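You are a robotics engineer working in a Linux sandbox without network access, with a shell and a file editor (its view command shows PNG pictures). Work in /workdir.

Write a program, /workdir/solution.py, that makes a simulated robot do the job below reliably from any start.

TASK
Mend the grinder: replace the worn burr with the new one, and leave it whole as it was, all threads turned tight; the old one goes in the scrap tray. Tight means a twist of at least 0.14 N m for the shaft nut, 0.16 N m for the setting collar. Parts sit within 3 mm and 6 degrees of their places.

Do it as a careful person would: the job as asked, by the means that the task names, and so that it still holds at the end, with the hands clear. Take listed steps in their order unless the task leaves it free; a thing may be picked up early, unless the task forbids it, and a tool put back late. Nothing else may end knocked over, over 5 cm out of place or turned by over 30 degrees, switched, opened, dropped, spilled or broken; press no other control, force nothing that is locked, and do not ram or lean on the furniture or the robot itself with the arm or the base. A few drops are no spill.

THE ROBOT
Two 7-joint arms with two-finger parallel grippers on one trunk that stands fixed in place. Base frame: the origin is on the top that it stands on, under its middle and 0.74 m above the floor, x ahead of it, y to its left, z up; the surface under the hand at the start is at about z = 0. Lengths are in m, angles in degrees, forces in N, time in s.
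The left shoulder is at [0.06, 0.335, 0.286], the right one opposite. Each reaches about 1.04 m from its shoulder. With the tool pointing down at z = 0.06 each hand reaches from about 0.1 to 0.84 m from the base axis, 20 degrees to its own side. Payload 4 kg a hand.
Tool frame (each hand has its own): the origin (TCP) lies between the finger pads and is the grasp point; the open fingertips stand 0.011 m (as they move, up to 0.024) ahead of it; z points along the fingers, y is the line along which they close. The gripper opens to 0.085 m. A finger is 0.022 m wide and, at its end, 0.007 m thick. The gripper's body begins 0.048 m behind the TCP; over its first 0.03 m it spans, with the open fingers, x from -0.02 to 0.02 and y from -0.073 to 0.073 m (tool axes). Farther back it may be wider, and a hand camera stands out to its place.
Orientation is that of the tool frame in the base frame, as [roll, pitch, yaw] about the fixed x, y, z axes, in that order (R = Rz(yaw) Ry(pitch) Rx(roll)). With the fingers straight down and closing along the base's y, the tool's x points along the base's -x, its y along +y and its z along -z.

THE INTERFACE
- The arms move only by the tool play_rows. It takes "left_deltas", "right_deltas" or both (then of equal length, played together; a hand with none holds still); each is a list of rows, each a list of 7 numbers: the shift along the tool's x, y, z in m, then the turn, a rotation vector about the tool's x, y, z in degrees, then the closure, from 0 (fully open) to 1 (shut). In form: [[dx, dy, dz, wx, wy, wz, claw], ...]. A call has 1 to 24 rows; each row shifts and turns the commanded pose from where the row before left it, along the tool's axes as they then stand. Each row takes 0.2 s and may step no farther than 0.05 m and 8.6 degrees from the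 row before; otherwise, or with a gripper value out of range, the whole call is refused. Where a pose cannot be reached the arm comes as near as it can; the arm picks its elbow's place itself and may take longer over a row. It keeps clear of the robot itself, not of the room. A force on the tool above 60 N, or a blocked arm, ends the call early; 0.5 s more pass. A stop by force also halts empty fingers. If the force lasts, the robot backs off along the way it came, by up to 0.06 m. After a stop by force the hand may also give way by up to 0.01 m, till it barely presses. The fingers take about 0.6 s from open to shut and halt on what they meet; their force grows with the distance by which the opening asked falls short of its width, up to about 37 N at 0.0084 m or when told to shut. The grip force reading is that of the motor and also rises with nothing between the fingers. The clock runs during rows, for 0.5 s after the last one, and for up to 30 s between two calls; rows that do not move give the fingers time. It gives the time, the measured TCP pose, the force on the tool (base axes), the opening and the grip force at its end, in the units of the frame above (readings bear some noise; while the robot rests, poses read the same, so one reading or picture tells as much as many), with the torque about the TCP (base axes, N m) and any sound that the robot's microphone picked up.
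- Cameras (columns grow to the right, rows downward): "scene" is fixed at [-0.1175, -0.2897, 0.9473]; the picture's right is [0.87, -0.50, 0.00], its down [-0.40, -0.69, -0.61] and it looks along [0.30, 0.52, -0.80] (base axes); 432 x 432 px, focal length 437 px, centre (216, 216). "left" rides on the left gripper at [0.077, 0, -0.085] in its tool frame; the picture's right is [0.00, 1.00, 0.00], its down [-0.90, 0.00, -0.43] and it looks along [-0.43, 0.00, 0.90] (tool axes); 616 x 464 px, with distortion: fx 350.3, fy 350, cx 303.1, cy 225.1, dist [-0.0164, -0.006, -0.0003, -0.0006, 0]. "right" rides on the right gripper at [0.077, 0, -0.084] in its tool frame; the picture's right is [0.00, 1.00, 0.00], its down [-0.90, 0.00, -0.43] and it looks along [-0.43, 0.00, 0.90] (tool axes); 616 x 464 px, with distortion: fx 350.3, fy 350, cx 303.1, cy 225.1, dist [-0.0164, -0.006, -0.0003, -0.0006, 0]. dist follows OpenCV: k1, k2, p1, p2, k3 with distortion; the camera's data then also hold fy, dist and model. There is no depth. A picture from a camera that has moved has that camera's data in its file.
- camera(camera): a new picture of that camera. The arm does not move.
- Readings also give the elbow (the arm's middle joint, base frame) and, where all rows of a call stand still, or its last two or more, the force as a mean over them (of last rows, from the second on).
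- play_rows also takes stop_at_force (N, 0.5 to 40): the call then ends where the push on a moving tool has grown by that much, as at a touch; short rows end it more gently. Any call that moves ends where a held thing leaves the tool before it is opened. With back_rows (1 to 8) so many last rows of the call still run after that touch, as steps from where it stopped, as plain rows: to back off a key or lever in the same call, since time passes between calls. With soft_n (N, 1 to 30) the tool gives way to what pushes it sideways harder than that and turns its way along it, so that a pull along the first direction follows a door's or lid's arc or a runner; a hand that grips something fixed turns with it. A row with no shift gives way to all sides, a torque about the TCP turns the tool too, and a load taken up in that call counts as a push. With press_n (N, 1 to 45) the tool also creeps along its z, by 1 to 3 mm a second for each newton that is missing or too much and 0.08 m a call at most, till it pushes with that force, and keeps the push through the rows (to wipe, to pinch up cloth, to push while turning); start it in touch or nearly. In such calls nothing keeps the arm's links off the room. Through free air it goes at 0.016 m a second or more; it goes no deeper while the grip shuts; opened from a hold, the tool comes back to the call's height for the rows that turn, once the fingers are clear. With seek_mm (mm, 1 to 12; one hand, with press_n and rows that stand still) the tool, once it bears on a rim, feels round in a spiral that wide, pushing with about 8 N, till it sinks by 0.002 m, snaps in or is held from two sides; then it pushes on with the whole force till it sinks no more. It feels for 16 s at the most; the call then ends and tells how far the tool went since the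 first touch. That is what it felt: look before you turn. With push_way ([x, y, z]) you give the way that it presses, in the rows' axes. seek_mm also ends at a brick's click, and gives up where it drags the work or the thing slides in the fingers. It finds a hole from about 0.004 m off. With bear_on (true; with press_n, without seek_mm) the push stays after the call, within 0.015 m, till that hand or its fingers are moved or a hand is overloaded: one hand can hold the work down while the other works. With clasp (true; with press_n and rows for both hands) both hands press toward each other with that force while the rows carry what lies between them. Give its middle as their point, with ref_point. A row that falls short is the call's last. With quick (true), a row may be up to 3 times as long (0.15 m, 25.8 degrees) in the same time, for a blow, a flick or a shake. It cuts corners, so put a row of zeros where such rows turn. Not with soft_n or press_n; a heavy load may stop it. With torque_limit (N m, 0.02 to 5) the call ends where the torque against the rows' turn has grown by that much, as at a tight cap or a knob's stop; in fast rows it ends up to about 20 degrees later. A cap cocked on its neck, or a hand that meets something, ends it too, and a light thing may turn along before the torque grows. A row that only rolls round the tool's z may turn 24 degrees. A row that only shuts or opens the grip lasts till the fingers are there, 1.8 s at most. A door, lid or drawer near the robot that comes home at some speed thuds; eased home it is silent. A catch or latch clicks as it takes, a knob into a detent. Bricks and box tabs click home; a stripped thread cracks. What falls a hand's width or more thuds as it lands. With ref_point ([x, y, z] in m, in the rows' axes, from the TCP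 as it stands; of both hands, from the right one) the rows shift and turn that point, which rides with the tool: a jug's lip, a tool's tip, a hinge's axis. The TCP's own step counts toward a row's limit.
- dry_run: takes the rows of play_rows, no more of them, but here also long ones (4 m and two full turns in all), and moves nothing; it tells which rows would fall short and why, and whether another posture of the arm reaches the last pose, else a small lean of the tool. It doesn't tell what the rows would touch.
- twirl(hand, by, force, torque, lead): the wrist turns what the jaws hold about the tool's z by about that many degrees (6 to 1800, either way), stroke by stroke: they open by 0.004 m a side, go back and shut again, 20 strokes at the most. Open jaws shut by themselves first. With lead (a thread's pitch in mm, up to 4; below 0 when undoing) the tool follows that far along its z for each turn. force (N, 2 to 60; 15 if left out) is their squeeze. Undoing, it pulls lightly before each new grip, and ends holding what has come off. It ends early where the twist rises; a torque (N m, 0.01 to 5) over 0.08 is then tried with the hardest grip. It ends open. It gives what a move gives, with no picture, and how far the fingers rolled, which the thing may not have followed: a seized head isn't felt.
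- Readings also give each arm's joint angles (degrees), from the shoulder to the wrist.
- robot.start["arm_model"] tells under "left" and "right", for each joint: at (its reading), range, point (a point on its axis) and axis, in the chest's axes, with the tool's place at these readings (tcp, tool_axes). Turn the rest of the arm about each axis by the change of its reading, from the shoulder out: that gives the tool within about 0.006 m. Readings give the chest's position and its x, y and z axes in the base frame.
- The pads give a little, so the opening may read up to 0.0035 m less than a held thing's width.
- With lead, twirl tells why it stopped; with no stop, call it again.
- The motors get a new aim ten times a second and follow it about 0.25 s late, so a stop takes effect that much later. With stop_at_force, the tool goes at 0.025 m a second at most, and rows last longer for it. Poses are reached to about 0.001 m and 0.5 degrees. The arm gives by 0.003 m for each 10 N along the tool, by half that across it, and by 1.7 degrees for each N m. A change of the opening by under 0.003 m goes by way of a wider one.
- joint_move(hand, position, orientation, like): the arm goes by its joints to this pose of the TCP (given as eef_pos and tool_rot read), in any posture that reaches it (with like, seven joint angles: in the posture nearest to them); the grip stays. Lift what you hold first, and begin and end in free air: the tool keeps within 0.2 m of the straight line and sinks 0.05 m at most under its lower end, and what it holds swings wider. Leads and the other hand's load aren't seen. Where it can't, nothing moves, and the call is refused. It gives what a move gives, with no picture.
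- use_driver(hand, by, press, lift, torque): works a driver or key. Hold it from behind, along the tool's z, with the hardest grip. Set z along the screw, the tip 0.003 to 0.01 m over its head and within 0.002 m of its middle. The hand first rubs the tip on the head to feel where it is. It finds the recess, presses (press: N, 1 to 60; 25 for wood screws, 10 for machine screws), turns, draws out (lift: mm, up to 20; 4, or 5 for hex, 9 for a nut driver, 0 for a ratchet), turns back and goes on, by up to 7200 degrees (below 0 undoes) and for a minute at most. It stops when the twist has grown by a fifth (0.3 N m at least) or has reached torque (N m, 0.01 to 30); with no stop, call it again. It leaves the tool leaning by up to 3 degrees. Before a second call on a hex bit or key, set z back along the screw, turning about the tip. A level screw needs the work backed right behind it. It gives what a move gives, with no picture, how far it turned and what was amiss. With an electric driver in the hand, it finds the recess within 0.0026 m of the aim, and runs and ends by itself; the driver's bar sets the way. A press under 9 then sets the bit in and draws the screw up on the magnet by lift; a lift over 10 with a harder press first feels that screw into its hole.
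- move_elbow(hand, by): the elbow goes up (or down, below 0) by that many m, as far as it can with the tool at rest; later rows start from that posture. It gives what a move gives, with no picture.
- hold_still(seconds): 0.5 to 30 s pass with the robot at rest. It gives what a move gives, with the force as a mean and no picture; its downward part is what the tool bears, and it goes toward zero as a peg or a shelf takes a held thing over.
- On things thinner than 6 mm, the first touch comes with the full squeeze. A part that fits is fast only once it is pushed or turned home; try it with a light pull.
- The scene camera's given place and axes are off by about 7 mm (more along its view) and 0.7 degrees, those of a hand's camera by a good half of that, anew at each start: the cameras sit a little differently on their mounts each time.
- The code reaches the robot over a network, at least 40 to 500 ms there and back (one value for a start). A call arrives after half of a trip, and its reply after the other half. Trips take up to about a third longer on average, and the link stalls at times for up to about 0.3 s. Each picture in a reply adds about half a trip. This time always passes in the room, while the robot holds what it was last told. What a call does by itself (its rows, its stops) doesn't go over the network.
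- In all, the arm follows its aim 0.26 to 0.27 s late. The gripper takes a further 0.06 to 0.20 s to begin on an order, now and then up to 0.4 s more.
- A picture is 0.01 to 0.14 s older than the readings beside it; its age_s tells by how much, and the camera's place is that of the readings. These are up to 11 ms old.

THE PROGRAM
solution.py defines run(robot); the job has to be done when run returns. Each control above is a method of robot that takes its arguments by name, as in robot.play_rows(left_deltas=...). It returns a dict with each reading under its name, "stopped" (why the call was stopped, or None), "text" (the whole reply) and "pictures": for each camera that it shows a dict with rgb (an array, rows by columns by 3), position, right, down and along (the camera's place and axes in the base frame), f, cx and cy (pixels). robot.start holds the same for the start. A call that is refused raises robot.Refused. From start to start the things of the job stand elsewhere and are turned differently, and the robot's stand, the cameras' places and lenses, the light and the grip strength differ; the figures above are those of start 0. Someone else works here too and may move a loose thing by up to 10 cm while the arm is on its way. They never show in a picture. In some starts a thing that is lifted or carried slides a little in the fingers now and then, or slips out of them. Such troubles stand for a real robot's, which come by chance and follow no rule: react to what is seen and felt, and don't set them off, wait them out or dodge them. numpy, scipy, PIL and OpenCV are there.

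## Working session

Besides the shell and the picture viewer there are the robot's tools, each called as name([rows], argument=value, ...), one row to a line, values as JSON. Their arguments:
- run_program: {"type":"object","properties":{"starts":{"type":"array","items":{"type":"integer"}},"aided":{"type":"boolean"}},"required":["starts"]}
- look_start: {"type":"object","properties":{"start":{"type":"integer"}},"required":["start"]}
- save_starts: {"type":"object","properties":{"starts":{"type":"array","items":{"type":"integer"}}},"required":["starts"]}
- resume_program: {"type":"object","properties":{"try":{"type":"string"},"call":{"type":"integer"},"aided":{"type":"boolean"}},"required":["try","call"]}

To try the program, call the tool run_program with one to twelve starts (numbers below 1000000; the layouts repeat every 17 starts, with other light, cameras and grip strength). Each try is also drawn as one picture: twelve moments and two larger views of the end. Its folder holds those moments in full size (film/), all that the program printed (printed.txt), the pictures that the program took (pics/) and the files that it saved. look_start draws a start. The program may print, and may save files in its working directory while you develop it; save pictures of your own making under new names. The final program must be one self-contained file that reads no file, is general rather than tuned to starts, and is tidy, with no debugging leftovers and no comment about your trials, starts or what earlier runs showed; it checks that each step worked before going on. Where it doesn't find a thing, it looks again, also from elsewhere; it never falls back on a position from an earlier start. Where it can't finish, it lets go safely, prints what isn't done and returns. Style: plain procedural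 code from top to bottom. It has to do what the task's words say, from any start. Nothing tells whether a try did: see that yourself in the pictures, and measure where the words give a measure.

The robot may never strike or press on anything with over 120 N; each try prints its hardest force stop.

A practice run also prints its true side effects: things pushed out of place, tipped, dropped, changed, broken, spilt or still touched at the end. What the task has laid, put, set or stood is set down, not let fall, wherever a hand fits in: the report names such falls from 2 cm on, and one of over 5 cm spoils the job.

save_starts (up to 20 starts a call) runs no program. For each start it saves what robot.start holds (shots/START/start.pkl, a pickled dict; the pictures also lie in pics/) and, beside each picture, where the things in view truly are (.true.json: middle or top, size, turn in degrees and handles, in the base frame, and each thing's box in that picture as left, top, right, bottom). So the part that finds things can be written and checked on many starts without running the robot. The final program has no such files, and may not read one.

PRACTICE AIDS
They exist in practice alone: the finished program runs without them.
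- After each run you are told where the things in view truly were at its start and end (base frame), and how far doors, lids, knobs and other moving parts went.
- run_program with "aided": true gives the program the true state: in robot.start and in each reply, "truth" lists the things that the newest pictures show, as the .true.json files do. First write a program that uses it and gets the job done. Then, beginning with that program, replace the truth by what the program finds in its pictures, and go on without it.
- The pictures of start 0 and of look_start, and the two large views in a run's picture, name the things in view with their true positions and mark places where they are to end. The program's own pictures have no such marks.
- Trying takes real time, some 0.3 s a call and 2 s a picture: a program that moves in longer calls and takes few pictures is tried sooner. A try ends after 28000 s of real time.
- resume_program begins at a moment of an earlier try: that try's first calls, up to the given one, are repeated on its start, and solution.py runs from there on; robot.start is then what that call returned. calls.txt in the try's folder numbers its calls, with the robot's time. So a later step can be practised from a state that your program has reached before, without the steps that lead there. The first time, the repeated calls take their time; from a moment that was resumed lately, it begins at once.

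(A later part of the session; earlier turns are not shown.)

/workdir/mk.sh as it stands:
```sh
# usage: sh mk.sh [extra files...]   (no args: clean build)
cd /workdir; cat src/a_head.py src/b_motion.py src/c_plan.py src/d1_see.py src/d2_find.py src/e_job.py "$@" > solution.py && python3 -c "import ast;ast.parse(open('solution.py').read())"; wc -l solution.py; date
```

```bash
cd /workdir && cat src/d2_find.py
```

```text
# ---------------------------------------------------------------- finding things

def has_hue(view, hue):
    """Which pixels have this colour, judged against the mat's, so that the light's own colour doesn't matter."""
    red, blue = np.moveaxis(view.colour[..., :2] - room.mat, -1, 0)
    masks = {"mat": (np.abs(red - blue) < 0.09) & (np.abs(red + blue) < 0.09),
             "grey": (red - blue > 0.09) & (red < 0.3) & (blue > -0.4),
             "yellow": (blue < -0.6) & (red < 0.52),
             "rust": (blue < -0.4) & (red > 0.42),
             "red": (blue > -0.4) & (red > 0.5)}
    return masks[hue].astype(np.float32)


def hue_chart(view, hue, height):
    """Where the view sees that colour through the chart's points, lifted to that height."""
    return sample(has_hue(view, hue), project(view, CHART + height * UP))


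def mat_chart(views, height=0.0):
    return np.max([hue_chart(view, "mat", height) for view in views], 0) > 0.9


def mean_within(chart, inner, outer):
    """For each cell, the chart's mean between these distances from it."""
    span = np.arange(-round(outer / CELL), round(outer / CELL) + 1) * CELL
    distance = np.hypot(span, span[:, None])
    ring = ((distance >= inner) & (distance <= outer)).astype(np.float32)
    return cv2.filter2D(chart, -1, ring / ring.sum())


def depth_within(chart):
    return cv2.distanceTransform(chart.astype(np.uint8), cv2.DIST_L2, 5) * CELL


def best_box(layers, yaws):
    """The x, y and yaw at which boxes best cover their charts, and the sum of the charts' means over them.

    A layer is a chart and a box: its middle's offset and its size."""
    best = -np.inf, None
    span = np.arange(-0.3, 0.3 + CELL / 2, CELL)
    offsets = grid(span, span).reshape(len(span), len(span), 2)
    for yaw in yaws:
        local, total = offsets @ flat_turn(yaw)[:2, :2], 0
        for chart, middle, size in layers:
            box = (np.abs(local - middle) < np.array(size) / 2).all(-1).astype(np.float32)
            total = total + cv2.filter2D(chart.astype(np.float32), -1, box / box.sum(), borderType=cv2.BORDER_CONSTANT)
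        if total.max() > best[0]:
            best = total.max(), np.array([*CHART.reshape(-1, 3)[total.argmax(), :2], yaw])
    return best[1], best[0]


def sight_shaft(view, guess):
    """The view, the pixel of the nut on the shaft's end and a score, in a list that is empty if it isn't seen there."""
    lie, score = best_lie([view], GRINDER, np.array([*guess[:2], 0, 0, 0]), [0.014, 0.014, 0, 0, 0])
    seen = score > 0.2 and hue_score(view, NUT, raised(lie, NUT.seat)[None])[0] > 0.5
    return [(view, project(view, lie[:3] + (NUT.seat + NUT.height) * UP), score)] if seen else []


def spot_grinder(views):
    """Of the small yellow spots, the one that most views bear out as the shaft's nut: its place and sightings."""
    best = 0, None, []
    for view in views:
        yellow = hue_chart(view, "yellow", NUT.seat + NUT.height) > 0.5
        _, _, stats, middles = cv2.connectedComponentsWithStats(yellow.astype(np.uint8))
        for area, (column, row) in zip(stats[:, cv2.CC_STAT_AREA] * CELL ** 2, middles):
            if 0.0001 < area < 0.0008:
                place = CHART[round(row), round(column), :2]
                sightings = [sighting for other in views for sighting in sight_shaft(other, place)]
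                total = sum(score for _, _, score in sightings)
                if len(sightings) > 1 and total > best[0]:
                    best = total, place, sightings
    return best[1:]


def spot_tray(views):
    """The yellow box through which no view sees the mat, or None."""
    heights = (0, TRAY_SIZE[2])
    yellow = np.max([np.min([hue_chart(view, "yellow", z) for z in heights], 0) for view in views], 0)
    chart = np.where(np.max([mat_chart(views, z) for z in heights], 0), -1, yellow)
    tray, score = best_box([(chart, [0, 0], TRAY_SIZE[:2])], np.arange(-90, 90, 3))
    return tray if score > 0.4 else None


def spot_leaflet(mat):
    """The large box with no mat under it, and mat along its front and its right end, or None."""
    depth, width = LEAFLET_SIZE[:2]
    layers = [(~mat, [depth / 2, 0], [depth, width]),
              (~mat, [0.01, 0], [0.02, width]), (~mat, [depth / 2, 0.01 - width / 2], [depth, 0.02]),
              (mat, [-0.01, 0], [0.02, width]), (mat, [depth / 2, -0.01 - width / 2], [depth, 0.02])]
    leaflet, score = best_box(layers, np.arange(-30, 30.1, 1.5))
    return leaflet if score > 4.3 else None


def in_tray(places):
    return (np.abs((places[..., :2] - room.tray[:2]) @ flat_turn(room.tray[2])[:2, :2]) < TRAY_SIZE[:2] / 2).all(-1)


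def floor_under(places):
    return places[..., :3] * [1, 1, 0] + TRAY_FLOOR * in_tray(places)[..., None] * UP


def doubt_of(places):
    """What a score counts less at these places, for the times that the part was sought there in vain."""
    return sum(0.1 * (np.linalg.norm(places[..., :2] - place[:2], axis=-1) < 0.025) for place in room.doubts)


def spot_part(thing, views, tilts):
    """The likeliest place on the floor of a loose part that rests at one of these tilts, or None."""
    likely, bare = False, False
    for view in views:
        colour, mat = (hue_chart(view, hue, thing.height) for hue in (thing.hue, "mat"))
        around = mean_within(colour, thing.radius + 0.008, thing.radius + 0.016)
        likely |= mean_within(colour, 0, thing.radius) > around + 0.25
        bare |= mean_within(mat, 0, thing.radius) > 0.8
    floor = depth_within(depth_within(room.free == 0) < 0.0225) > 0.03
    places = CHART[likely & ~bare & (floor | in_tray(CHART)) & (CHART[..., 1] < room.grinder[1] + 0.08)]
    places = floor_under(places[cKDTree(obstacles(thing.name).data[:, :2]).query(places[:, :2])[0] > 0.008])
    if len(places) == 0:
        return None
    shapes = np.array([resting(thing, np.zeros(3), heading, tilt)
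                       for tilt in tilts for heading in range(0, 360, 30 if 0 < tilt < 180 else 360)])
    lies = np.pad(places, ((0, 0), (0, 2))) + shapes[:, None]
    scores = [np.sort([lie_score(view, thing, some, True) for view in views], 0)[-3:].mean(0) for some in lies]
    scores = np.max(scores, 0) - doubt_of(places) - 0.15 * np.linalg.norm(places - room.last, axis=1)
    return places[scores.argmax()] if scores.max() > 0.05 else None


def shows_teeth(view, lie):
    """Whether the ring shows its 18 teeth, which run up to its top, as a ripple on the far side of its bore."""
    away = lie[:3] - camera_of(view)[0]
    angles, heights = np.radians(np.arange(-60, 61, 2)), np.linspace(0.021, 0.0275, 14)[:, None]
    wall = lie[:3] + round_axis(0.0115 + 0.19 * heights, heights, angles + np.arctan2(away[1], away[0]))
    shades = sample(view.colour, project(view, wall))[..., 2]
    window = np.hanning(len(angles))
    ripples = (shades - cv2.GaussianBlur(shades, (0, 0), 5, sigmaY=0.1)) @ (window * np.exp(18j * angles))
    return np.sqrt(np.mean(np.abs(ripples) ** 2)) / window.sum() > 0.007


# ---------------------------------------------------------------- looking

def look_round(lookouts):
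    """Go from one lookout to the next; after each, give all the views so far."""
    views = []
    set_opening(0.085)
    for pose in lookouts:
        way = route_to(pose)
        if way:
            go(*way)
            views.append(look())
            yield views


def survey():
    """Find the grinder, the scrap tray, the leaflet, the wall, the free part of the mat and the new burr."""
    go(np.array([min(hand.pose[0], 0.33), hand.pose[1], LOOKOUTS[0, 2], hand.pose[3], 0]))
    for views in look_round(LOOKOUTS):
        if len(views) < 5:
            continue
        patch = grid(np.arange(0.15, 0.4, 0.01), np.arange(-0.38, -0.1, 0.01), [0])
        colours = np.vstack([sample(view.colour, project(view, patch)) for view in views])
        room.mat = np.median(colours[colours[:, 2] > 0, :2], axis=0)
        room.grinder, room.sightings = spot_grinder(views)
        if room.grinder is None:
            continue
        fit_mount()
        mat = mat_chart(views)
        room.tray, room.leaflet = spot_tray(views), spot_leaflet(mat)
        room.wall = CHART[mat.sum(1) * CELL > 0.1, 0, 0].max()
        room.free = depth_within(cv2.medianBlur(mat.astype(np.uint8), 7))
        if room.tray is not None and room.leaflet is not None:
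            room.last = np.array([*room.grinder, 0])
            place = spot_part(NEW_BURR, views, [0])
            if place is not None:
                room.loose[NEW_BURR.name] = NEW_BURR, resting(NEW_BURR, place)
                return
    raise Stuck("the grinder, the new burr, the scrap tray and the leaflet are not all to be seen")


def calibrate():
    """Look at the shaft's end from near by and from three sides, which tells how the camera sits on the hand."""
    travel(work_pose(THROAT, -75, 0.14))
    choose_strokes()
    close = []
    for yaw, rise in ((-75, 0.14), (room.high, 0.06), (room.low, 0.045), (room.middle, 0.08), (room.high, 0.1)):
        if len(close) < 3:
            travel(work_pose(THROAT, yaw, rise))
            close += sight_shaft(look(), room.grinder)
    room.sightings += close
    if len(close) < 2 or fit_mount() > 4:
        raise Stuck("the views of the grinder's shaft don't agree")


def find_tray():
    """Look for the tray from where the hand is, and then from higher up."""
    tray = spot_tray([look()])
    for pose in LOOKOUTS[[1, 4, 2, 0]]:
        if tray is None:
            travel(pose)
            tray = spot_tray([look()])
    if tray is None:
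        raise Stuck("the scrap tray is nowhere to be seen")
    room.tray = tray


def confirm(thing):
    """Look whether a loose part stands about where noted; note it afresh if so, and else forget it."""
    lie = room.loose.pop(thing.name)[1]
    seen, score = best_lie([look()], thing, lie, [0.012, 0.012, 0, 0, 0])
    if score > (0.2 if np.linalg.norm(seen[:2] - lie[:2]) < 0.003 else 0.33):
        room.loose[thing.name] = thing, seen
    return thing.name in room.loose


def examine(thing, place):
    """Look closely at a place from three sides: how well the part is borne out there, and how it lies."""
    tree, views = obstacles(), []
    choices = [(rate_pose(pose, 0.085, tree) + pose[2] + abs(pose[3] - room.middle) / 1500, pose)
               for pose in grid(place[:1], place[1:2], [0.075, 0.15], np.arange(-180, 181, 20), [LEAN])]
    for _ in range(3):
        choice, way = first_route(choices, 10)
        if way is None:
            break
        go(*way)
        views.append(look())
        choices = [other for other in choices if abs(other[1][3] - choice[1][3]) > 50]
    if not views:
        return 0, None
    lie, score = max((best_lie(views, thing, resting(thing, place, 0, tilt), [0.014, 0.014, 0, 180 * (tilt % 180 > 0), 0])
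                      for tilt in thing.rests), key=lambda fit: fit[1])
    if thing is RING and lie[4] == 0 and np.mean([shows_teeth(view, lie) for view in views]) < 0.5:
        lie = resting(thing, lie, 0, 180)
    return score - doubt_of(place), lie


def search(thing):
    """Find a part that has fallen or been moved: first about where it was last, then all over the table."""
    go(raised(hand.pose, max(0.12 - hand.pose[2], 0)))
    near = grid(room.last[:1], room.last[1:2], [0.27], room.middle + np.array([0, -90, 90]), [0])
    best = 0.2, None
    for views in look_round([*near, *LOOKOUTS[[2, 3, 5, 6, 7, 1, 4, 0]]]):
        place = spot_part(thing, views, thing.rests)
        if place is not None:
            best = max(best, examine(thing, place), key=lambda found: found[0])
            if best[0] > 0.3:
                break
            room.doubts.append(place)
    if best[1] is None:
        raise Stuck(f"the {thing.name} is nowhere to be seen")
    room.loose[thing.name], room.last = (thing, best[1]), floor_under(middle_of(thing, best[1]))


def look_at_hold():
    """Look whether the held part has slid or tilted between the pads, and note how it sits now."""
    view, (place, axes) = look(), measured()
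    guess = np.array([*(place + axes @ hand.hold[0]), hand.pose[3], hand.pose[4] - hand.hold[1]])
    lie, score = best_lie([view], hand.part, guess, [0.006, 0.0006, 0.014, 0, 24], [15, 0, 4, 0, 0.004])
    if score > 0.25 and best_lie([view], hand.part, guess, [0.001, 0.0006, 0.001, 0, 1])[1] < 0.7 * score:
        note_hold(hand.part, lie)


def rise_on_shaft(thing):
    """How far over its seat the part is seen in the grinder: 0 if it is home, None if it isn't there."""
    radius, height = max(rim for rim in thing.profile if rim[1] > thing.height - 0.001)
    top_edge = SimpleNamespace(profile=[(radius + 0.0002, height), (radius - 0.0002, height)])
    shifts = grid([-0.0005, 0, 0.0005], [-0.0005, 0, 0.0005], np.arange(-0.002, 0.025, 0.0005), [0], [0])
    lies, rise = shifts + [*room.grinder, thing.seat, 0, 0], None
    for yaw in (room.middle, room.high, room.low):
        travel(work_pose(thing, yaw, 0.188 - thing.seat - thing.tip))
        view = look()
        scores = outline_score(view, top_edge, lies)
        if scores.max() > 0.27 and hue_score(view, thing, lies)[scores.argmax()] > 0.5:
            if scores[shifts[:, 2] < 0.0022].max() > 0.8 * scores.max():
                return 0
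            rise = shifts[scores.argmax(), 2]
    return rise
```

```bash
cd /workdir && cat src/e_job.py
```

```text
# ---------------------------------------------------------------- gripping and carrying

def holds(thing):
    return abs(hand.reading["right_grip_width"] - thing.width) < 0.003


def check_hold():
    if hand.part and hand.reading["right_grip_width"] < 0.006:
        hand.part, room.last = None, floor_under(hand.pose)
        raise Lost()


def go(*ends):
    """Move through free air; where the arm falls short of the way, try another."""
    for _ in range(3):
        stopped = move(*ends)
        check_hold()
        ends = stopped == "fell short" and route_to(ends[-1])
        if not ends:
            break
    if stopped:
        raise Stuck(f"the hand was stopped on its way ({stopped})")


def feel_down(pose, force):
    """Go down to the pose or till a touch; returns how far over the pose the hand ends."""
    move(pose, stop_at_force=force)
    check_hold()
    return measured()[0][2] - pose[2]


def note_hold(thing, lie):
    """The fingers have the part, which lies so, and have drawn it to their middle."""
    place, axes = measured()
    up = axes.T @ turn_of(lie)[:, 2]
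    hand.part, hand.hold = thing, (axes.T @ (lie[:3] - place) * [1, 0, 1], np.degrees(np.arctan2(-up[0], -up[2])))


def release(opening):
    hand.part = None
    set_opening(opening)


def grips(thing, lie):
    """The poses at which the fingers can shut on a loose part, each after its cost and before the lie it then has.

    For a part that has fallen over, the best are those from which the hand can lean far enough to stand it up."""
    place, tree = floor_under(middle_of(thing, lie)), obstacles(thing.name)
    for yaw in lie[3] % 15 + np.arange(-195, 181, 15):
        cosine = np.cos(np.radians(yaw - lie[3]))
        tilt = lie[4] * (-1 if cosine < 0 else 1)
        for tilt in {tilt, -tilt} if thing in (NUT, WORM) else [tilt]:
            taken = resting(thing, place, yaw, tilt)
            for lean in (LEAN, 20, 30, 0, -15, -30, -45, -60):
                hold = usual_hold(thing, (lean - tilt + 180) % 360 - 180)
                pose = np.array([*pose_for(hold, taken)[:4], lean])
                pose[2] = max(pose[2], place[2] + 0.0016 + dip(thing, lean))
                cost = abs(hold[1] - np.clip(hold[1], *LEANS)) / 200 + abs(lean - LEAN) / 600 + 0.1 * (hold[1] != LEAN)
                cost += abs(yaw - room.middle) / 1500 + (tilt % 180 > 0) * (1 - abs(cosine)) ** 0.5 / 2
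                yield rate_pose(pose, 2 * thing.radius + GAP, tree) + cost, pose, taken


def pick_up(thing):
    """Go to a loose part, look at it if it stands, and grip it; returns whether the hand has it."""
    lie, opening = room.loose[thing.name][1], 2 * thing.radius + GAP
    room.last = floor_under(middle_of(thing, lie))
    set_opening(opening)
    choice, way = first_route(grips(thing, lie), 40)
    if way is not None:
        go(*way)
        if lie[4] == 0 and not confirm(thing):
            return False
        shift = np.array([*(room.loose[thing.name][1] - lie)[:2], 0, 0, 0])
        if np.linalg.norm(shift) > 0.008:
            return False
        pose = choice[1] + shift
        go(backed(pose, HOVER - 0.01))
        if feel_down(pose, 4) < 0.003 and not settle(pose):
            set_opening(0)
        width = hand.reading["right_grip_width"]
        if holds(thing) or (lie[4] != 0 and min(thing.width, thing.height) - 0.003 < width < opening - GAP + 0.003):
            note_hold(thing, choice[2] + shift)
        else:
            release(opening)
        go(backed(pose, HOVER))
    del room.loose[thing.name]
    room.doubts = [] if hand.part else [*room.doubts, room.last]
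    return hand.part is not None


def fetch(thing):
    """Take up a loose part by its sides; one that has fallen over is first stood up again."""
    for _ in range(12):
        if thing.name not in room.loose:
            search(thing)
        upright = room.loose[thing.name][1][4] == 0
        if pick_up(thing):
            if upright:
                return
            park(thing)
            room.loose.pop(thing.name, None)
    raise Stuck(f"the {thing.name} could not be picked up")


def set_down(place, pose, allowance):
    """Lower the held part, at about that pose, till it rests on the floor there; let go and look where it is.

    Returns False, still holding it, if it meets something higher up than the allowance."""
    thing = hand.part
    look_at_hold()
    lie = resting(thing, place, pose[3], pose[4] - hand.hold[1])
    pose = pose_for(hand.hold, lie)
    go(raised(pose, 0.04))
    if feel_down(raised(pose, -0.008), 3) > 0.008 + allowance:
        go(raised(hand.pose, HOVER))
        return False
    release(2 * thing.radius + GAP)
    go(backed(hand.pose, HOVER))
    room.loose[thing.name], room.last = (thing, resting(thing, place)), place
    confirm(thing)
    return True


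def standing_pose(place, yaw):
    """The pose that has the held part at that place, as nearly upright as the hand can lean."""
    return pose_for(hand.hold, resting(hand.part, place, yaw, np.clip(hand.hold[1], *LEANS) - hand.hold[1]))


def park(thing):
    """Stand the held part on a free spot of the mat."""
    tree, choices = obstacles(), []
    places = CHART[::10, ::10][room.free[::10, ::10] > thing.radius + 0.02]
    for place in places[(places[:, 0] > 0.08) & (places[:, 1] < room.grinder[1])]:
        space = tree.query(place + 0.01 * UP)[0] - thing.radius
        cost = np.linalg.norm(place[:2] - room.grinder) / 3 + 2 * max(0.07 - space, 0)
        for turn in (0, -30, 30, -60, 60, -90, 90, -120):
            pose = standing_pose(place, room.middle + turn)
            if space > 0.025 and within_reach(raised(pose, 0.25)[None]):
                choices.append((rate_pose(pose, 2 * thing.radius + GAP, tree) + cost + abs(turn) / 500, pose, place))
    for allowance in (0.009, 0.009, HOVER):
        choice, way = first_route(choices)
        if way is None:
            break
        go(*way)
        if set_down(choice[2], choice[1], allowance):
            return
        choices = [other for other in choices if np.linalg.norm(other[2] - choice[2]) > 0.09]
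    raise Stuck(f"no room to stand the {thing.name}")


def scrap(thing):
    """Stand the held part in the scrap tray, looking for the tray just before."""
    for attempt in range(6):
        tree, choices = obstacles(), []
        for shift in grid([0, -0.02, 0.02], [0, -0.01, 0.01], [TRAY_FLOOR]):
            place = flat_turn(room.tray[2]) @ shift + [*room.tray[:2], 0]
            for yaw in np.arange(-150, 91, 15):
                pose = standing_pose(place, yaw)
                cost = 3 * np.linalg.norm(shift[:2]) + abs(yaw - room.middle) / 1500
                choices.append((rate_pose(pose, 2 * thing.radius + GAP, tree) + cost, pose, place))
        choice, way = first_route(choices)
        if way is None:
            raise Stuck("the hand can't get into the scrap tray")
        go(*way)
        before = room.tray
        find_tray()
        if np.linalg.norm(room.tray[:2] - before[:2]) < 0.01 and np.allclose(hand.pose, way[-1]):
            if set_down(choice[2], choice[1], 0.009 + 0.002 * attempt):
                return
    raise Stuck(f"the {thing.name} could not be stood in the scrap tray")


# ---------------------------------------------------------------- working at the grinder

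def on_shaft(thing, yaw, rise):
    return np.array([*room.grinder, thing.seat + rise, yaw, 0])


def work_pose(thing, yaw, rise=0.0, hold=None):
    return pose_for(hold or usual_hold(thing), on_shaft(thing, yaw, rise))


def work_opening(thing):
    return thing.width + (GAP if thing.width > 0.03 else GAP / 2)


def choose_strokes():
    """Find the yaws between which the hand can turn round the grinder's shaft."""
    tree, good = obstacles("grinder"), []
    for yaw in np.arange(-135, 31, 15):
        poses = [work_pose(thing, yaw) for thing in (NUT, COLLAR)]
        if rate_pose(poses[1], 0.085, tree) < 0.1 and reachable([raised(poses[0], 0.08), *poses]):
            good.append(yaw)
    spans = np.split(np.array(good), np.flatnonzero(np.diff(good) > 15) + 1)
    span = max(spans, key=len)
    if len(span) < 3:
        raise Stuck("the hand can't turn at the grinder")
    room.middle = (span[0] + span[-1]) / 2
    half = min((span[-1] - span[0]) / 2 - 3, 54)
    room.low, room.high = room.middle - half, room.middle + half


def reach_round(thing, yaw, rise=0.0):
    """Bring the open fingers round a part in the grinder."""
    set_opening(work_opening(thing))
    pose = work_pose(thing, yaw, rise)
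    travel(raised(pose, 0.163 - thing.seat - thing.tip))
    if feel_down(pose, 6) > 0.003 or settle(pose):
        raise Stuck(f"the fingers don't get round the {thing.name}")


def lift_out(thing, rise=0.0):
    """Lift a gripped part that lies loose in the grinder."""
    note_hold(thing, on_shaft(thing, 0, rise))
    clear = raised(hand.pose, CLEAR - thing.seat - rise)
    for _ in range(3):
        stopped = move(clear, stop_at_force=8)
        check_hold()
        if not stopped:
            return
    release(work_opening(thing))
    raise Stuck(f"the {thing.name} does not come off")


def arc(thing, end, rise, step=8.0):
    """The poses that turn the hand round the shaft to that yaw, ending at that rise."""
    start = hand.pose[3]
    first = hand.pose[2] - work_pose(thing, start)[2]
    shares = np.linspace(0, 1, int(abs(end - start) / step) + 2)[1:]
    return [work_pose(thing, start + (end - start) * k, first + (rise - first) * k) for k in shares]


def regrip(thing, yaw, rise):
    """Open, turn round the shaft to that yaw and shut on the part again."""
    poses = [hand.pose, *arc(thing, yaw, rise)]
    poses += poses[-1:] * 2
    stopped = play(poses, [closure(thing.width + GAP / 2)] * (len(poses) - 1) + [1.0])
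    if stopped or not holds(thing):
        raise Stuck(f"the fingers don't find the {thing.name}")


def note_axis():
    """Fingers shut on the fixed collar lie evenly about the shaft: each such grip tells where that is."""
    place, axes = measured()
    room.felt.append([*axes[:2, 1], axes[:2, 1] @ place[:2]])
    felt = np.array(room.felt)
    if len(felt) > 1:
        axis = np.linalg.lstsq(felt[:, :2], felt[:, 2], rcond=None)[0]
        room.shift, room.grinder = room.shift + [*(axis - room.grinder), 0], axis


def unscrew(thing, rise):
    """Turn a part off its thread, stroke by stroke; the fingers end shut on it. Returns how far it has risen."""
    reach_round(thing, room.low, rise)
    turned = 360 * min(rise / thing.pitch, thing.turns)
    while turned < 2 * 360 * thing.turns:
        regrip(thing, room.low, rise)
        if thing is COLLAR and len(room.felt) < 8:
            note_axis()
        turned += room.high - room.low
        rise = thing.pitch * min(turned / 360, thing.turns)
        if play(arc(thing, room.high, rise)):
            raise Stuck(f"the {thing.name} does not turn")
        if thing is COLLAR and len(room.felt) < 8:
            note_axis()
        if turned > 360 * (thing.turns - 0.2):
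            before = measured()[0][2]
            if not move(raised(hand.pose, 0.006), stop_at_force=4) and measured()[0][2] > before + 0.004:
                return rise + measured()[0][2] - before
            move(work_pose(thing, room.high, rise))
    raise Stuck(f"the {thing.name} does not come off its thread")


def take_off(thing, rise=0.0):
    if thing.pitch:
        rise = unscrew(thing, rise)
    else:
        reach_round(thing, room.middle, rise)
        set_opening(0)
        if not holds(thing):
            raise Stuck(f"the fingers don't find the {thing.name}")
    lift_out(thing, rise)


def lower_in(thing):
    """Lower the held part onto its seat or its thread's first turn, feeling for it where it catches."""
    rise = thing.pitch * thing.turns
    pose = work_pose(thing, room.middle, rise, hand.hold)
    settle(raised(pose, thing.entry))
    check_hold()
    for _ in range(4):
        if feel_down(raised(hand.pose, pose[2] - 0.004 - hand.pose[2]), 4) < 0.006:
            release(work_opening(thing))
            return True
        play([hand.pose] * 4, press_n=6, seek_mm=4, push_way=(-hand.axes[2]).tolist())
    go(raised(hand.pose, pose[2] + CLEAR - thing.seat - rise - hand.pose[2]))
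    return False


def put_by(thing):
    """Stand the held part on the mat, or the worn burr in the scrap tray, and see where it has come to rest."""
    (scrap if thing is WORN_BURR else park)(thing)
    if thing.name not in room.loose:
        search(thing)


def fit(thing):
    """Put the held part in; if it sits badly in the fingers or won't go, stand it down and grip it afresh."""
    for _ in range(5):
        if abs(hand.hold[1] - LEAN) < 6:
            travel(work_pose(thing, room.middle, CLEAR + 0.02 - thing.seat, hand.hold))
            look_at_hold()
            if abs(hand.hold[1] - LEAN) < 6 and lower_in(thing):
                return
        put_by(thing)
        fetch(thing)
    raise Stuck(f"the {thing.name} does not go into its place")


def screw_on(thing):
    """Turn a part down its thread till it is tight; returns whether it went all the way.

    Near the thread's end the strokes stop at the tight and at the snug twist in turn: fingers that slip short of
    the first still meet the second, and add a little with every stroke."""
    move(work_pose(thing, room.middle, thing.pitch * thing.turns))
    turned, twist, stops = 0.0, TIGHT, []
    while stops.count(TIGHT) < 3 and stops.count(SNUG) < 7 and turned < 360 * (thing.turns + 4):
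        rise = thing.pitch * max(thing.turns - turned / 360, 0)
        near = len(stops) > 0 or turned + room.high - room.low > 360 * (thing.turns - 0.3)
        twist = SNUG if near and twist == TIGHT else TIGHT
        sweep = min(room.high - room.low, 69 if near else 180)
        regrip(thing, room.low + sweep, rise)
        limit = float(np.clip(twist - hand.reading["right_torque"][2], 0.1, 0.35))
        sink = thing.pitch * sweep / 360 + (0.001 if turned < 360 else 0)
        if play(arc(thing, room.low, max(rise - sink, 0), 3.0 if near else 8.0), torque_limit=limit):
            stops.append(twist)
        turned += room.low + sweep - hand.pose[3]
    set_opening(thing.width + GAP / 2)
    return 360 * (thing.turns - 1) < turned < 360 * (thing.turns + 4)


def take_again(thing):
    """Take up a part that was lost or sits badly: from the grinder if it is seen there, else from the floor."""
    print(f"the {thing.name} is not where it should be; taking it up again")
    room.loose.pop(thing.name, None)
    set_opening(work_opening(thing))
    rise = rise_on_shaft(thing)
    if rise is None:
        fetch(thing)
    else:
        take_off(thing, rise)


def take_apart(thing):
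    put_by(thing)
    return thing is not WORN_BURR or in_tray(middle_of(*room.loose[thing.name]))


def put_together(thing):
    fit(thing)
    room.last = floor_under(hand.pose)
    return (not thing.pitch or screw_on(thing)) and rise_on_shaft(thing) == 0


def do_step(thing, take, finish):
    """Take a part and finish with it; where that goes wrong, take it up from wherever it is then."""
    room.doubts, setbacks = [], 0
    for attempt in range(8):
        try:
            if not hand.part:
                (take_again if attempt else take)(thing)
            if finish(thing):
                return
        except Lost:
            continue
        except Stuck:
            setbacks += 1
            if setbacks == 3:
                raise
    raise Stuck(f"the {thing.name} does not stay where it is put")


def let_go_safely():
    """Stand what the hand holds on the mat, or else lower it where it is; open the hand and draw back."""
    try:
        if hand.part:
            park(hand.part)
    except (Stuck, Lost, robot.Refused):
        if hand.part:
            move(raised(hand.pose, 0.005 - hand.pose[2]), stop_at_force=3)
    release(min(hand.reading["right_grip_width"] + GAP / 2, 0.085))
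    move(raised(hand.pose, max(0.25 - hand.pose[2], 0)))


def run(the_robot):
    global robot
    robot = the_robot
    hand.reading, hand.part, hand.claw, hand.pose = robot.start, None, 0.0, np.array([0, 0, 0, 180.0, 0])
    take_measured_pose()
    room.grinder, room.leaflet, room.tray, room.wall = None, None, None, np.inf
    room.loose, room.doubts, room.felt, room.mount, room.shift = {}, [], [], np.zeros(6), np.zeros(3)
    steps = [(thing, take_off, take_apart) for thing in (THROAT, COLLAR, RING, NUT, WORM, WORN_BURR)]
    steps += [(thing, fetch, put_together) for thing in (NEW_BURR, WORM, NUT, RING, COLLAR, THROAT)]
    try:
        stow_left_arm()
        survey()
        calibrate()
        while steps:
            do_step(*steps[0])
            steps.pop(0)
        go(raised(hand.pose, 0.08))
        print("the grinder is mended")
    except (Stuck, robot.Refused) as why:
        let_go_safely()
        print(f"stopped: {why}")
        print("not done: " + ", ".join(("put on the " if take is fetch else "take off the ") + thing.name
                                       for thing, take, _ in steps))
```

```bash
cd /workdir && cat dev/wrap.py dev/inject.py dev/rec.py dev/ev.py dev/tail.py dev/env.py dev/ed.py; ls runs | tail -30
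```

```text
# ---- logging
import pickle, time, sys, traceback
SHOTS = []
LOG = open("log.txt", "w")
_print = print
def print(*a):
    _print(*a, file=LOG, flush=True)
    if str(a[0]).startswith(("stopped", "the grinder is")): _print(*a)
class Proxy:
    def __init__(s, r): s.r, s.start, s.Refused, s.n, s.watch = r, r.start, r.Refused, 0, ''
    def __getattr__(s, name):
        def call(**kw):
            r = getattr(s.r, name)(**kw); s.n += 1
            stack = [f.name for f in traceback.extract_stack()[:-1] if (f.filename == __file__ or "solution" in f.filename) and f.name not in ("f", "do_step", "play", "move")][2:]
            opt = {k: (len(v) if k.endswith("deltas") else v) for k, v in kw.items() if k != "push_way"}
            if name == "camera":
                SHOTS.append(dict(tag="/".join(stack[-4:]), n=s.n, watch=getattr(s, "watch", ""), pic=r["pictures"]["right"], reading={k: v for k, v in hand.reading.items() if k not in ("truth", "pictures")}, truth=r.get("truth", []), part=hand.part and hand.part.name, hold=getattr(hand, "hold", None), pose=hand.pose.copy(), mount=room.mount, shift=room.shift, mat=getattr(room, "mat", None), grinder=room.grinder))
                _print(s.n, "/".join(stack[-4:]), "camera", [(t["name"][-6:], t.get("centre"), t["yaw"], t.get("tilt")) for t in r.get("truth", []) if t["name"] == getattr(s, "watch", "")], file=LOG, flush=True)
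            elif "right_eef_pos" in r and name != "dry_run":
                tr = [(t["name"][-6:], t.get("centre"), t["yaw"], t.get("tilt")) for t in r.get("truth", []) if t["name"] == getattr(s, "watch", "")]
                _print(s.n, "/".join(stack[-4:]), *opt.values(), "t", r["t"], r["right_eef_pos"], r["right_tool_rot"], "F", r["right_contact_force"], "T", r["right_torque"][2], "w", r["right_grip_width"], (r["stopped"] or "")[:110], r.get("sound", ""), tr or "", file=LOG, flush=True)
            else:
                _print(s.n, "/".join(stack[-4:]), name, r["text"][:150].replace("\n", " ") if name == "dry_run" else "", file=LOG, flush=True)
            return r
        return call
_do_step = do_step
def do_step(thing, take, finish):
    robot.watch = thing.name; _print("==", finish.__name__, thing.name, "call", robot.n, "t", hand.reading["t"], file=LOG); return _do_step(thing, take, finish)
_stuck_init = Exception.__init__
def _stuck(self, *a): _stuck_init(self, *a); _print("STUCK", *a, file=LOG, flush=True)
Stuck.__init__ = _stuck
_examine = examine
def examine(thing, place):
    score, lie = _examine(thing, place); _print("    >> examine", "%.2f" % score, None if lie is None else np.round(lie, 4).tolist(), file=LOG); return score, lie
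def _note(fn):
    def f(*a):
        r = fn(*a); _print("    >>", fn.__name__, np.round(r * 1.0, 4) if r is not None else None, np.round(hand.hold[0], 4) if hand.part else "", np.round(hand.hold[1], 1) if hand.part else "", np.round(room.loose[a[0].name][1], 4) if fn.__name__ == "confirm" and r else "", file=LOG, flush=True); return r
    return f
confirm, look_at_hold, rise_on_shaft, screw_on, lower_in, fit_mount, spot_part, spot_tray, spot_leaflet, set_down, pick_up = map(_note, (confirm, look_at_hold, rise_on_shaft, screw_on, lower_in, fit_mount, spot_part, spot_tray, spot_leaflet, set_down, pick_up))
_best_lie = best_lie
def best_lie(views, thing, guess, *a):
    lie, score = _best_lie(views, thing, guess, *a)
    if thing is not GRINDER: _print("       fit", len(views), np.round((lie - guess) * [1e3, 1e3, 1e3, 1, 1], 1), "tilt", round(guess[4]), "score %.2f" % score, file=LOG)
    return lie, score
_run = run
def run(r):
    try: _run(Proxy(r))
    finally:
        print("end t", hand.reading["t"], "calls", robot.n, "strokes", getattr(room, "low", None), getattr(room, "high", None), "axis", room.grinder)
        pickle.dump(SHOTS, open("shots.pkl", "wb"))


# ---- test: let parts fall on purpose while they are carried
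DROPPED = set()
RNG = []
_go = go
def go(*ends):
    if not RNG: RNG.append(np.random.default_rng(int(abs(hand.reading["right_eef_pos"][0]) * 1e4) + SEED))
    rng = RNG[0]
    caller = traceback.extract_stack()[-2].name
    key = hand.part and (hand.part.name, caller)
    if hand.part and caller in ("park", "scrap", "travel") and key not in DROPPED:
        DROPPED.add(key)
        if rng.random() < CHANCE:
            poses = between(hand.pose, ends, 0.025, 7.0)
            far = np.array([np.linalg.norm(p[:2] - room.grinder) for p in poses])
            ok = np.flatnonzero((far >= NEAR[0]) & (far <= NEAR[1]))
            if len(ok):
                k = rng.choice(ok); thing = hand.part
                if k: play(poses[:k])
                rest = poses[k:k + 3]; rest += rest[-1:] * (6 - len(rest))
                if rng.random() < TILT and poses[k][2] > 0.09 and far[k] > 0.1:
                    lean = rng.choice([-1, 1]) * rng.uniform(30, 55)
                    tilted = poses[k] + [0, 0, 0, 0, lean]
                    if clearance(tilted[None], 0.085, obstacles())[0] > 0.01: move(tilted); rest = [tilted] * 6
                play(rest, [closure(thing.width + 0.01)] * 6)
                move(np.array([*hand.pose[:4], LEAN])); set_opening(0)
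                robot.hold_still(seconds=0.5)
                _print("DROP", thing.name, caller, np.round(poses[k][:3], 3), "off axis", round(far[k], 3), file=LOG)
                take_measured_pose(); check_hold()
    _go(*ends)
import sys,re,glob,ast
import numpy as np
for d in [p for a in sys.argv[1:] for p in sorted(glob.glob(f'/workdir/runs/{a}'))]:
    print('####',d.split('/')[-1]); T=None; fits=[]; line=''; dry=0; act=False; prev=''
    def flush():
        global line
        if line: print(line)
        line=''
    for l in open(d+'/log.txt'):
        l=l.rstrip()
        if l.startswith('=='): flush(); act=False; name=l.split(' call')[0].split()[-1]; T=None
        m=re.search(r"\[\('[^']*', (\[[^\]]*\]), ([-\d.]+), (\d+)\)\]",l)
        if m: T=(ast.literal_eval(m[1]),int(m[3]))
        if l.startswith('DROP') or 'left the tool' in l: flush(); line=name+(' DROP z%s r%s'%(l.split(']')[0].split()[-1],l.split()[-1]) if l.startswith('DROP') else ' SLIP')+':'; act=True; T=None
        if 'fall short' in l: dry+=1
        if l.startswith('       fit 3') or l.startswith('       fit 2'): fits.append(float(l.split()[-1]))
        if '>> examine' in l:
            if not line: line=name+':'
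            act=True
            if float(l.split()[2])>0.2:
                v=np.array(ast.literal_eval('['+l.split('[')[-1])); h={'throat':.03,'collar':.036,'ring':.028,'nut':.012,'worm':.012,'burr':.026}[name]
                a=np.radians(v[3:]); c=v[:2]+h/2*np.sin(a[1])*np.array([np.cos(a[0]),np.sin(a[0])])
                err=np.linalg.norm(c-T[0][:2])*1e3 if T else 999
                line+=' [%s t%d/%s e%.0f %s]'%('OK' if err<10 else 'FALSE',v[4],T and T[1],err,'/'.join('%.2f'%f for f in fits).replace('0.','.'))
            else: line+=' no(%s)'%('%.2f'%max(fits) if fits else '-')
            fits=[]
        if act and '>> confirm 0' in l: line+=' unseen'
        if act and 'pick_up/set_opening' in l and 'feel' in prev: p=re.search(r'\] \[(.*?)\].* w (\S+)',l); line+=' grip(l%.0f w%.0f)'%(float(p[1].split(',')[1]),float(p[2])*1e3)
        if act and '>> pick_up' in l: line+=' picked' if 'pick_up 1' in l else ' miss'
        if act and '>> set_down' in l: line+=' set->t%s'%(T and T[1]) if 'set_down 1' in l else ' blocked'
        if '>> rise_on_shaft' in l and act and 'None' not in l: line+=' shaft'+l.split()[2]
        if l.startswith('STUCK'): line+=' !!'+l[5:]+' '+str(T)
        if l.startswith('stopped:'): line+=' FAILED'
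        if l[:1].isdigit(): prev='feel' if 'pick_up/settle' in l else ''
    flush(); print('   dry fails',dry)
import sys,re,glob
# condensed log: events only
for d in [p for a in sys.argv[1:] for p in sorted(glob.glob(f'/workdir/runs/{a}'))]:
    print('####',d.split('/')[-1]); head=''; fits=[]
    for l in open(d+'/log.txt'):
        l=l.rstrip()
        if l.startswith('=='): head=l; continue
        if l.startswith('       fit'): fits=(fits+[l.strip()])[-2:]; continue
        show=None
        if re.search(r'lower_in 0|screw_on 0|confirm 0|pick_up 0|set_down 0|>> examine|rise_on_shaft (None|0\.0\d)|spot_part|not where|DROP|STUCK|^stopped:|not done|^end t',l): show=l[:150]
        elif 'look_at_hold' in l and '>>' in l and len(fits)==2 and float(fits[1].split()[-1])<0.7*float(fits[0].split()[-1]): show='   '+fits[0]+' / '+fits[1].split()[-1]
        elif 'left the tool' in l or 'lower_in/play' in l: show='  '+re.sub(r'F \[.*?\] T \S+|\(right hand\)|; the commanded.*?  ','',l)[:210]
        if show and not ('spot_part' in l and not head and 'None' not in l):
            if head and head!='.' and not l.startswith('end t'): print(head); head='.'
            print(show)
import sys,re,glob
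d=glob.glob(f'/workdir/runs/{sys.argv[1]}')[0]; L=open(d+'/log.txt').read().split('\n')
k=int(sys.argv[2]) if len(sys.argv)>2 else -1
i=[n for n,l in enumerate(L) if l.startswith('DROP')][k]; out=[]
for l in L[i:i+int(sys.argv[4]) if len(sys.argv)>4 else None]:
    if 'dry_run' in l:
        if len(sys.argv)>3 and 'd' in sys.argv[3] and 'every row' not in l: out.append(l[:170])
        continue
    if re.search('rise_on_shaft/|travel/go|look_round/|examine/go|examine/look|search/go|fit 1',l) and not (len(sys.argv)>3 and 'a' in sys.argv[3]): continue
    l=re.sub(r'F \[.*?\] T \S+|\(right hand\)|; the commanded.*?  |/move/play|/set_opening/play| t [\d.]+|take_again/|fetch/|f/','',l)
    out.append(re.sub(' +',' ',l)[:175])
print('\n'.join(out))
import sys, glob; sys.path.insert(0, '/workdir/dev')
from data import *
for f in sorted(glob.glob('/workdir/src/*.py')): exec(compile(open(f).read(), f, 'exec'), globals())
def truth_of(S):
    return {t['name']: t for s in S[:5] for t in s['truth']}
def draw(im, view, rims, foot, col=(0, 255, 0), turn=np.eye(3), k=1):
    for r, h, a in rims:
        for p in project(view, foot + circle(r, h) @ turn.T): cv2.circle(im, tuple(np.round((p + 0.5) * k - 0.5).astype(int).tolist()), 0, col, -1)
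PARTS = {t.name: t for t in (THROAT, COLLAR, RING, NUT, WORM, WORN_BURR, NEW_BURR)}
def calibrated(pattern='0[2-9]*'):
    import os
    C = pickle.load(open('/tmp/cal.pkl', 'rb')) if os.path.exists('/tmp/cal.pkl') else {}
    RIMS = [(0.0098, 0.142, True), (0.0035, 0.142, True), (0.0268, 0.152, True)]
    for n, S in runs(pattern):
        if len(S) < 9: continue
        g = np.array([*truth_of(S)['setting collar']['centre'][:2], 0])
        if n not in C:
            room.mount = np.zeros(6); room.shift = np.zeros(3); room.grinder = g[:2]; si = []
            for s in S[:8]:
                v = view_of(s['pic']); f, score = best_foot(v, RIMS, g, 0.014)
                if score > 0.33: si.append((v, project(v, f + 0.142 * UP), score))
            room.sightings = si; fit_mount(); C[n] = room.mount, g - [*room.grinder, 0]
            pickle.dump(C, open('/tmp/cal.pkl', 'wb'))
        room.mount, room.shift = C[n]; room.grinder = g[:2]
        yield n, S
def true_foot(s, name):
    t = [t for t in s['truth'] if t['name'] == name]
    return np.array(t[0]['centre']) - PARTS[name].height / 2 * UP if t else None
def crop(s,v,th,f,k=3,R=60,turn=np.eye(3)):
    im=cv2.resize(s['pic']['rgb'],None,fx=k,fy=k,interpolation=cv2.INTER_CUBIC)
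    im=(255*(im/255)**0.7).astype('u1')
    for r, h, a in th.rims:
        for p in project(v, f + circle(r, h) @ turn.T): cv2.circle(im, tuple(np.round((p + 0.5) * k - 0.5).astype(int).tolist()), 1, (0,255,0), -1)
    c=np.round(project(v,f+th.height*0.7*UP)*k).astype(int)
    im=np.pad(im,((R*k,R*k),(R*k,R*k),(0,0)))
    return im[c[1]:c[1]+2*R*k,c[0]:c[0]+2*R*k]
def baked(v):
    v.position, v.axes = camera_of(v); return v
def unmount(): room.mount=np.zeros(6); room.shift=np.zeros(3)
def use(s):
    room.mount, room.shift, room.mat, room.grinder = s['mount'], s['shift'], s['mat'], s['grinder']
    hand.reading, hand.hold, hand.pose = s['reading'], s['hold'], s['pose']; hand.part = PARTS.get(s['part'])
    return view_of(s['pic'])
def tr(s, name):
    return next((t for t in s['truth'] if t['name'] == name), None)
def truths(S):
    T = {}
    for s in S: T.update({t['name']: t for t in s['truth']})
    return T
def room_from(T):
    L = T.get("grinder leaflet")
    if L:
        yaw = L["yaw"] + 90
        room.leaflet = np.array([*(np.array(L["centre"]) - flat_turn(yaw) @ [0.0965, 0, 0])[:2], yaw])
    room.tray = np.array([*T['scrap']['top'][:2], T['scrap']['yaw']]); room.wall = room.grinder[0] + 0.38; room.doubts = []
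    room.loose = {k: (PARTS[k], resting(PARTS[k], np.array(T[k]['centre']) * [1, 1, 0])) for k in PARTS if k in T and 0 < T[k]['centre'][2] < 0.05}
def sub(path, old, new, count=1):
    s = open(path).read(); assert s.count(old) >= 1, (path, old); open(path, 'w').write(s.replace(old, new, count))
def cut(path, a, b, new):
    s = open(path).read(); i = s.index(a); j = s.index(b, i) if b else len(s); open(path, 'w').write(s[:i] + new + s[j:])
A, B, C, D1, D2, E = ['/workdir/src/' + f + '.py' for f in ('a_head', 'b_motion', 'c_plan', 'd1_see', 'd2_find', 'e_job')]
034_start304
034_start305
034_start306
034_start307
035_start110
035_start132
036_start400
036_start401
036_start402
036_start403
036_start404
036_start405
036_start406
036_start407
036_start408
036_start409
036_start410
036_start411
037_start412
037_start413
037_start414
037_start415
037_start416
037_start417
037_start418
037_start419
037_start420
037_start421
037_start422
037_start423
```

```bash
cd /workdir && python3 dev/rec.py '037*' | cut -c1-330; sh mk.sh dev/wrap.py
```

```text
#### 037_start412
collar DROP z0.215 r0.002: shaft0.007 set->t0
 !! the fingers don't get round the grinding ring None
ring DROP z0.161 r0.113: no(0.13) no(0.18) no(0.20) no(-) no(0.14) no(0.05) no(-) no(0.10) no(-) no(-) !! the grinding ring is nowhere to be seen ([0.035, 0.066, 0.026], 91) no(0.12) no(-) no(0.04) no(-) no(0.09) no(-) no(-) no(-) no(0.03) no(-) !! the grinding ring is nowhere to be seen ([0.036, 0.065, 0.026], 92) FAILED
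   dry fails 10
#### 037_start413
throat DROP z0.152 r0.108: [OK t0/0 e2 .58/.25/.17/.21] grip(l10 w54) picked set->t0
collar DROP z0.115 r0.128: [OK t180/27 e6 .24/.24/.27] no(0.27) no(0.27) no(0.27) no(0.27) no(0.26) no(0.27) no(0.19) no(0.14) no(0.26) no(0.14) grip(l30 w64) miss no(0.23) !! the setting collar is nowhere to be seen ([0.188, 0.075, 0.03], 28) !! the setting collar is nowhere to be seen ([0.188, 0.075, 0.03], 28) !! the setting 
   dry fails 0
#### 037_start414
throat DROP z0.083 r0.187: [OK t0/0 e1 .56/.21/.17/.17] grip(l10 w54) picked set->t0
collar DROP z0.075 r0.315: [OK t0/0 e0 .62/.17/.27] grip(l10 w59) picked set->t0
nut DROP z0.073 r0.457: [OK t0/0 e0 .67/.21] grip(l10 w19) picked set->t0
worm DROP z0.072 r0.188: [OK t0/0 e0 .47/.19] grip(l10 w21) picked set->t0
burr DROP z0.149 r0.101: no(-) [OK t107/107 e1 .09/.25/.10] no(0.25) no(0.11) no(-) no(-) no(0.14) no(0.15) no(0.11) no(-) grip(l-60 w19) picked set->t0 [OK t0/0 e1 .48/.13/.09] grip(l10 w19) picked shaft0.0
ring DROP z0.101 r0.189: [OK t0/0 e1 .61/.14] grip(l10 w43) picked shaft0.0
throat DROP z0.183 r0.094: [OK t0/0 e0 .56/.22/.17/.20] grip(l10 w53) picked shaft0.0
   dry fails 4
#### 037_start415
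throat DROP z0.142 r0.273: [OK t0/0 e1 .54/.22/.15/.20] grip(l10 w54) picked set->t0
collar DROP z0.096 r0.338: [OK t180/180 e1 .26/.15/.59] grip(l30 w59) picked unseen set->t90 [OK t90/90 e0 .20/.53/.18] grip(l30 w58) picked !! no room to stand the setting collar ([0.235, -0.38, 0.07], 90) !! no room to stand the setting collar ([0.235, -0.38, 0.07], 90) !! no room to stand the setting collar ([0.235, -0.38, 0.
   dry fails 120
#### 037_start416
throat DROP z0.163 r0.11: [OK t0/0 e1 ] miss [OK t0/0 e1 .53/.29/.22/.23] miss [OK t0/0 e1 .52/.29/.21/.22] miss [OK t0/0 e1 .52/.28/.21/.22] no(-) no(-) no(0.17) no(0.10) no(0.20) no(0.08) no(-) miss !! the hand was stopped on its way (fell short) ([0.153, 0.301, 0.015], 0) !! no clear way for the hand ([0.153, 0.301, 0.015], 0
   dry fails 25
#### 037_start417
throat DROP z0.223 r0.076: no(0.17) no(0.17) no(-) [OK t0/7 e4 .29/.20/.16/.17] no(-) no(0.29) no(0.29) no(0.29) no(0.29) no(0.12) unseen miss no(0.07) no(0.08) no(0.06) no(-) no(-) no(-) no(-) no(0.11) no(0.30) no(0.14) no(-) !! the bean throat is nowhere to be seen ([0.34, 0.027, 0.017], 7) no(-) no(0.04) no(-) no(-) no(0.05) 
   dry fails 5
#### 037_start418
throat DROP z0.122 r0.243: [OK t0/0 e2 .50/.17/.15/.17] grip(l10 w54) picked set->t0
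ring DROP z0.221 r0.056: [OK t0/0 e0 .58/.13] grip(l10 w44) picked set->t0
nut DROP z0.072 r0.13: [OK t0/0 e0 .67/.21] grip(l10 w20) picked set->t0
burr DROP z0.149 r0.09: [OK t0/0 e0 .48/.12/.10] grip(l10 w19) picked shaft0.0
worm DROP z0.124 r0.105: [OK t90/90 e1 .15/.34] grip(l10 w24) picked set->t0 [OK t0/0 e1 .41/.20] grip(l10 w21) picked shaft0.0
nut DROP z0.113 r0.111: [OK t0/0 e0 .64/.21] grip(l10 w20) picked shaft0.0
ring DROP z0.22 r0.003: no(0.08) no(0.19) no(0.17) no(0.17) no(0.18) no(0.17) no(-) no(-) no(-) no(-) !! the grinding ring is nowhere to be seen ([0.214, 0.001, 0.026], 134) no(0.05) no(0.03) no(0.10) no(0.06) no(0.16) no(-) no(-) no(-) no(-) !! the grinding ring is nowhere to be seen ([0.214, 0.001, 0.026], 134) no(0.04) no(-) 
   dry fails 16
#### 037_start419
throat DROP z0.142 r0.114: [OK t0/0 e1 .57/.21/.16/.21] grip(l10 w54) picked set->t0
collar DROP z0.175 r0.101: [OK t0/0 e1 .58/.16/.28] grip(l10 w59) picked set->t0
nut DROP z0.203 r0.066: [OK t0/180 e0 .65/.22] grip(l10 w20) picked set->t180
burr DROP z0.108 r0.218: [OK t0/0 e1 .47/.15/.08] grip(l10 w19) picked set->t0
worm DROP z0.133 r0.104: [OK t0/180 e0 .39/.20] grip(l10 w22) picked shaft0.0
ring DROP z0.221 r0.039: [OK t180/180 e0 .56/.12] grip(l-60 w43) picked unseen set->t90 [OK t90/90 e0 .20/.44] grip(l30 w43) picked set->t180 [OK t180/180 e1 .56/.12] grip(l30 w44) picked unseen set->t90 [OK t90/90 e1 .18/.45] grip(l-60 w43) picked set->t180 [OK t180/180 e1 .58/.13] grip(l30 w44) picked unseen set->t90 [OK t90/9
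collar: [OK t0/0 e0 .63/.18/.33] grip(l10 w59) picked
collar DROP z0.125 r0.123: [OK t0/0 e0 .63/.17/.27] grip(l10 w58) picked shaft0.0
throat DROP z0.223 r0.003: no(0.15) [OK t0/0 e0 ] grip(l10 w54) picked shaft0.0
   dry fails 0
#### 037_start420
throat DROP z0.223 r0.058: [OK t180/180 e1 .19/.20/.11/.50] grip(l30 w54) picked unseen set->t0 [OK t0/0 e1 .54/.21/.15/.16] grip(l10 w54) picked set->t0
collar DROP z0.075 r0.305: [OK t180/180 e0 .28/.26/.59] grip(l30 w59) picked unseen set->t90 [OK t90/90 e1 .16/.48/.15] grip(l30 w59) picked set->t0 [OK t0/0 e0 .62/.15/.26] grip(l10 w58) picked set->t0
ring DROP z0.08 r0.222: [OK t0/0 e1 .60/.12] grip(l10 w44) picked set->t0
worm DROP z0.073 r0.394: [OK t0/0 e0 .41/.18] grip(l10 w22) picked set->t0
burr DROP z0.089 r0.131: [OK t0/0 e0 .43/.12/.08] grip(l10 w19) picked shaft0.0
worm DROP z0.073 r0.41: [OK t0/0 e1 .42/.18] grip(l10 w22) picked shaft0.0
nut DROP z0.113 r0.153: [OK t0/0 e0 .62/.20] grip(l10 w19) picked shaft0.0
ring DROP z0.181 r0.087: [OK t0/0 e1 .63/.13] grip(l10 w44) picked shaft0.0
collar: [OK t0/0 e1 .62/.15/.28] grip(l10 w59) picked
collar DROP z0.076 r0.262: [OK t0/0 e1 .62/.17/.25] grip(l10 w59) picked shaft0.0
   dry fails 0
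#### 037_start421
collar DROP z0.216 r0.002: shaft0.0055 set->t0
ring DROP z0.162 r0.099: no(-) [OK t0/0 e1 .56/.11] grip(l10 w44) picked set->t0
nut DROP z0.213 r0.044: [OK t90/90 e1 .20/.41] grip(l0 w12) picked unseen set->t90 [OK t90/90 e1 .22/.46] grip(l20 w20) picked !! no room to stand the shaft nut ([0.312, -0.239, 0.051], 90) !! no room to stand the shaft nut ([0.312, -0.239, 0.051], 90) !! no room to stand the shaft nut ([0.312, -0.239, 0.051], 90) !! no room to 
   dry fails 361
#### 037_start422
throat DROP z0.183 r0.093: [OK t0/0 e1 .59/.21/.19/.19] miss [OK t0/0 e1 .59/.20/.19/.19] grip(l-15 w53) picked set->t0
ring DROP z0.08 r0.239: [OK t0/0 e1 .62/.13] grip(l10 w44) picked set->t0
burr DROP z0.108 r0.281: [OK t180/180 e0 .21/.18/.59] grip(l30 w31) picked unseen set->t107 [OK t107/107 e1 .10/.40/.12] grip(l-15 w18) picked unseen set->t107 [OK t107/107 e0 .14/.39/.14] grip(l-30 w30) picked unseen set->t107 [OK t107/107 e1 .14/.44/.21] grip(l-45 w30) picked unseen set->t107 [OK t107/107 e0 .10/.39/.12] grip(
burr DROP z0.129 r0.11: [OK t107/107 e0 .10/.23/.13] no(0.25) no(0.26) no(0.13) no(0.11) no(0.08) no(0.12) no(0.15) no(0.09) no(-) grip(l-0 w19) picked unseen set->t107 no(0.05) [OK t107/107 e1 .09/.26/.09] no(0.25) no(0.14) no(0.10) no(0.23) no(-) no(0.15) no(-) no(0.09) grip(l-60 w0) miss no(-) no(0.02) no(0.05) no(-) no(-) no
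   dry fails 71
#### 037_start423
throat DROP z0.202 r0.084: [OK t0/0 e1 .63/.23/.18/.19] grip(l10 w53) picked set->t0
collar DROP z0.175 r0.096: [OK t0/0 e1 .67/.16/.28] grip(l10 w58) picked set->t0
ring DROP z0.121 r0.12: [OK t0/0 e0 .66/.15] grip(l10 w43) picked set->t0
burr DROP z0.109 r0.106: [OK t0/0 e1 .52/.15/.13] grip(l10 w19) picked set->t0
burr DROP z0.109 r0.12: [OK t0/0 e0 .50/.13/.12] grip(l10 w19) picked shaft0.0
worm DROP z0.173 r0.08: [OK t90/90 e1 .18/.44] grip(l20 w24) picked set->t0 [FALSE t90/0 e493 ] no(0.11) [FALSE t90/0 e387 .13/.22] no(-) no(-) no(0.19) [OK t0/0 e0 .44/.20] grip(l10 w22) picked shaft0.0
nut DROP z0.114 r0.102: [OK t0/0 e1 .63/.23] grip(l10 w19) picked shaft0.0
ring DROP z0.091 r0.321: [OK t0/0 e1 .64/.15] grip(l10 w43) picked shaft0.0
   dry fails 12
1255 solution.py
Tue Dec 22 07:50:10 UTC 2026
```

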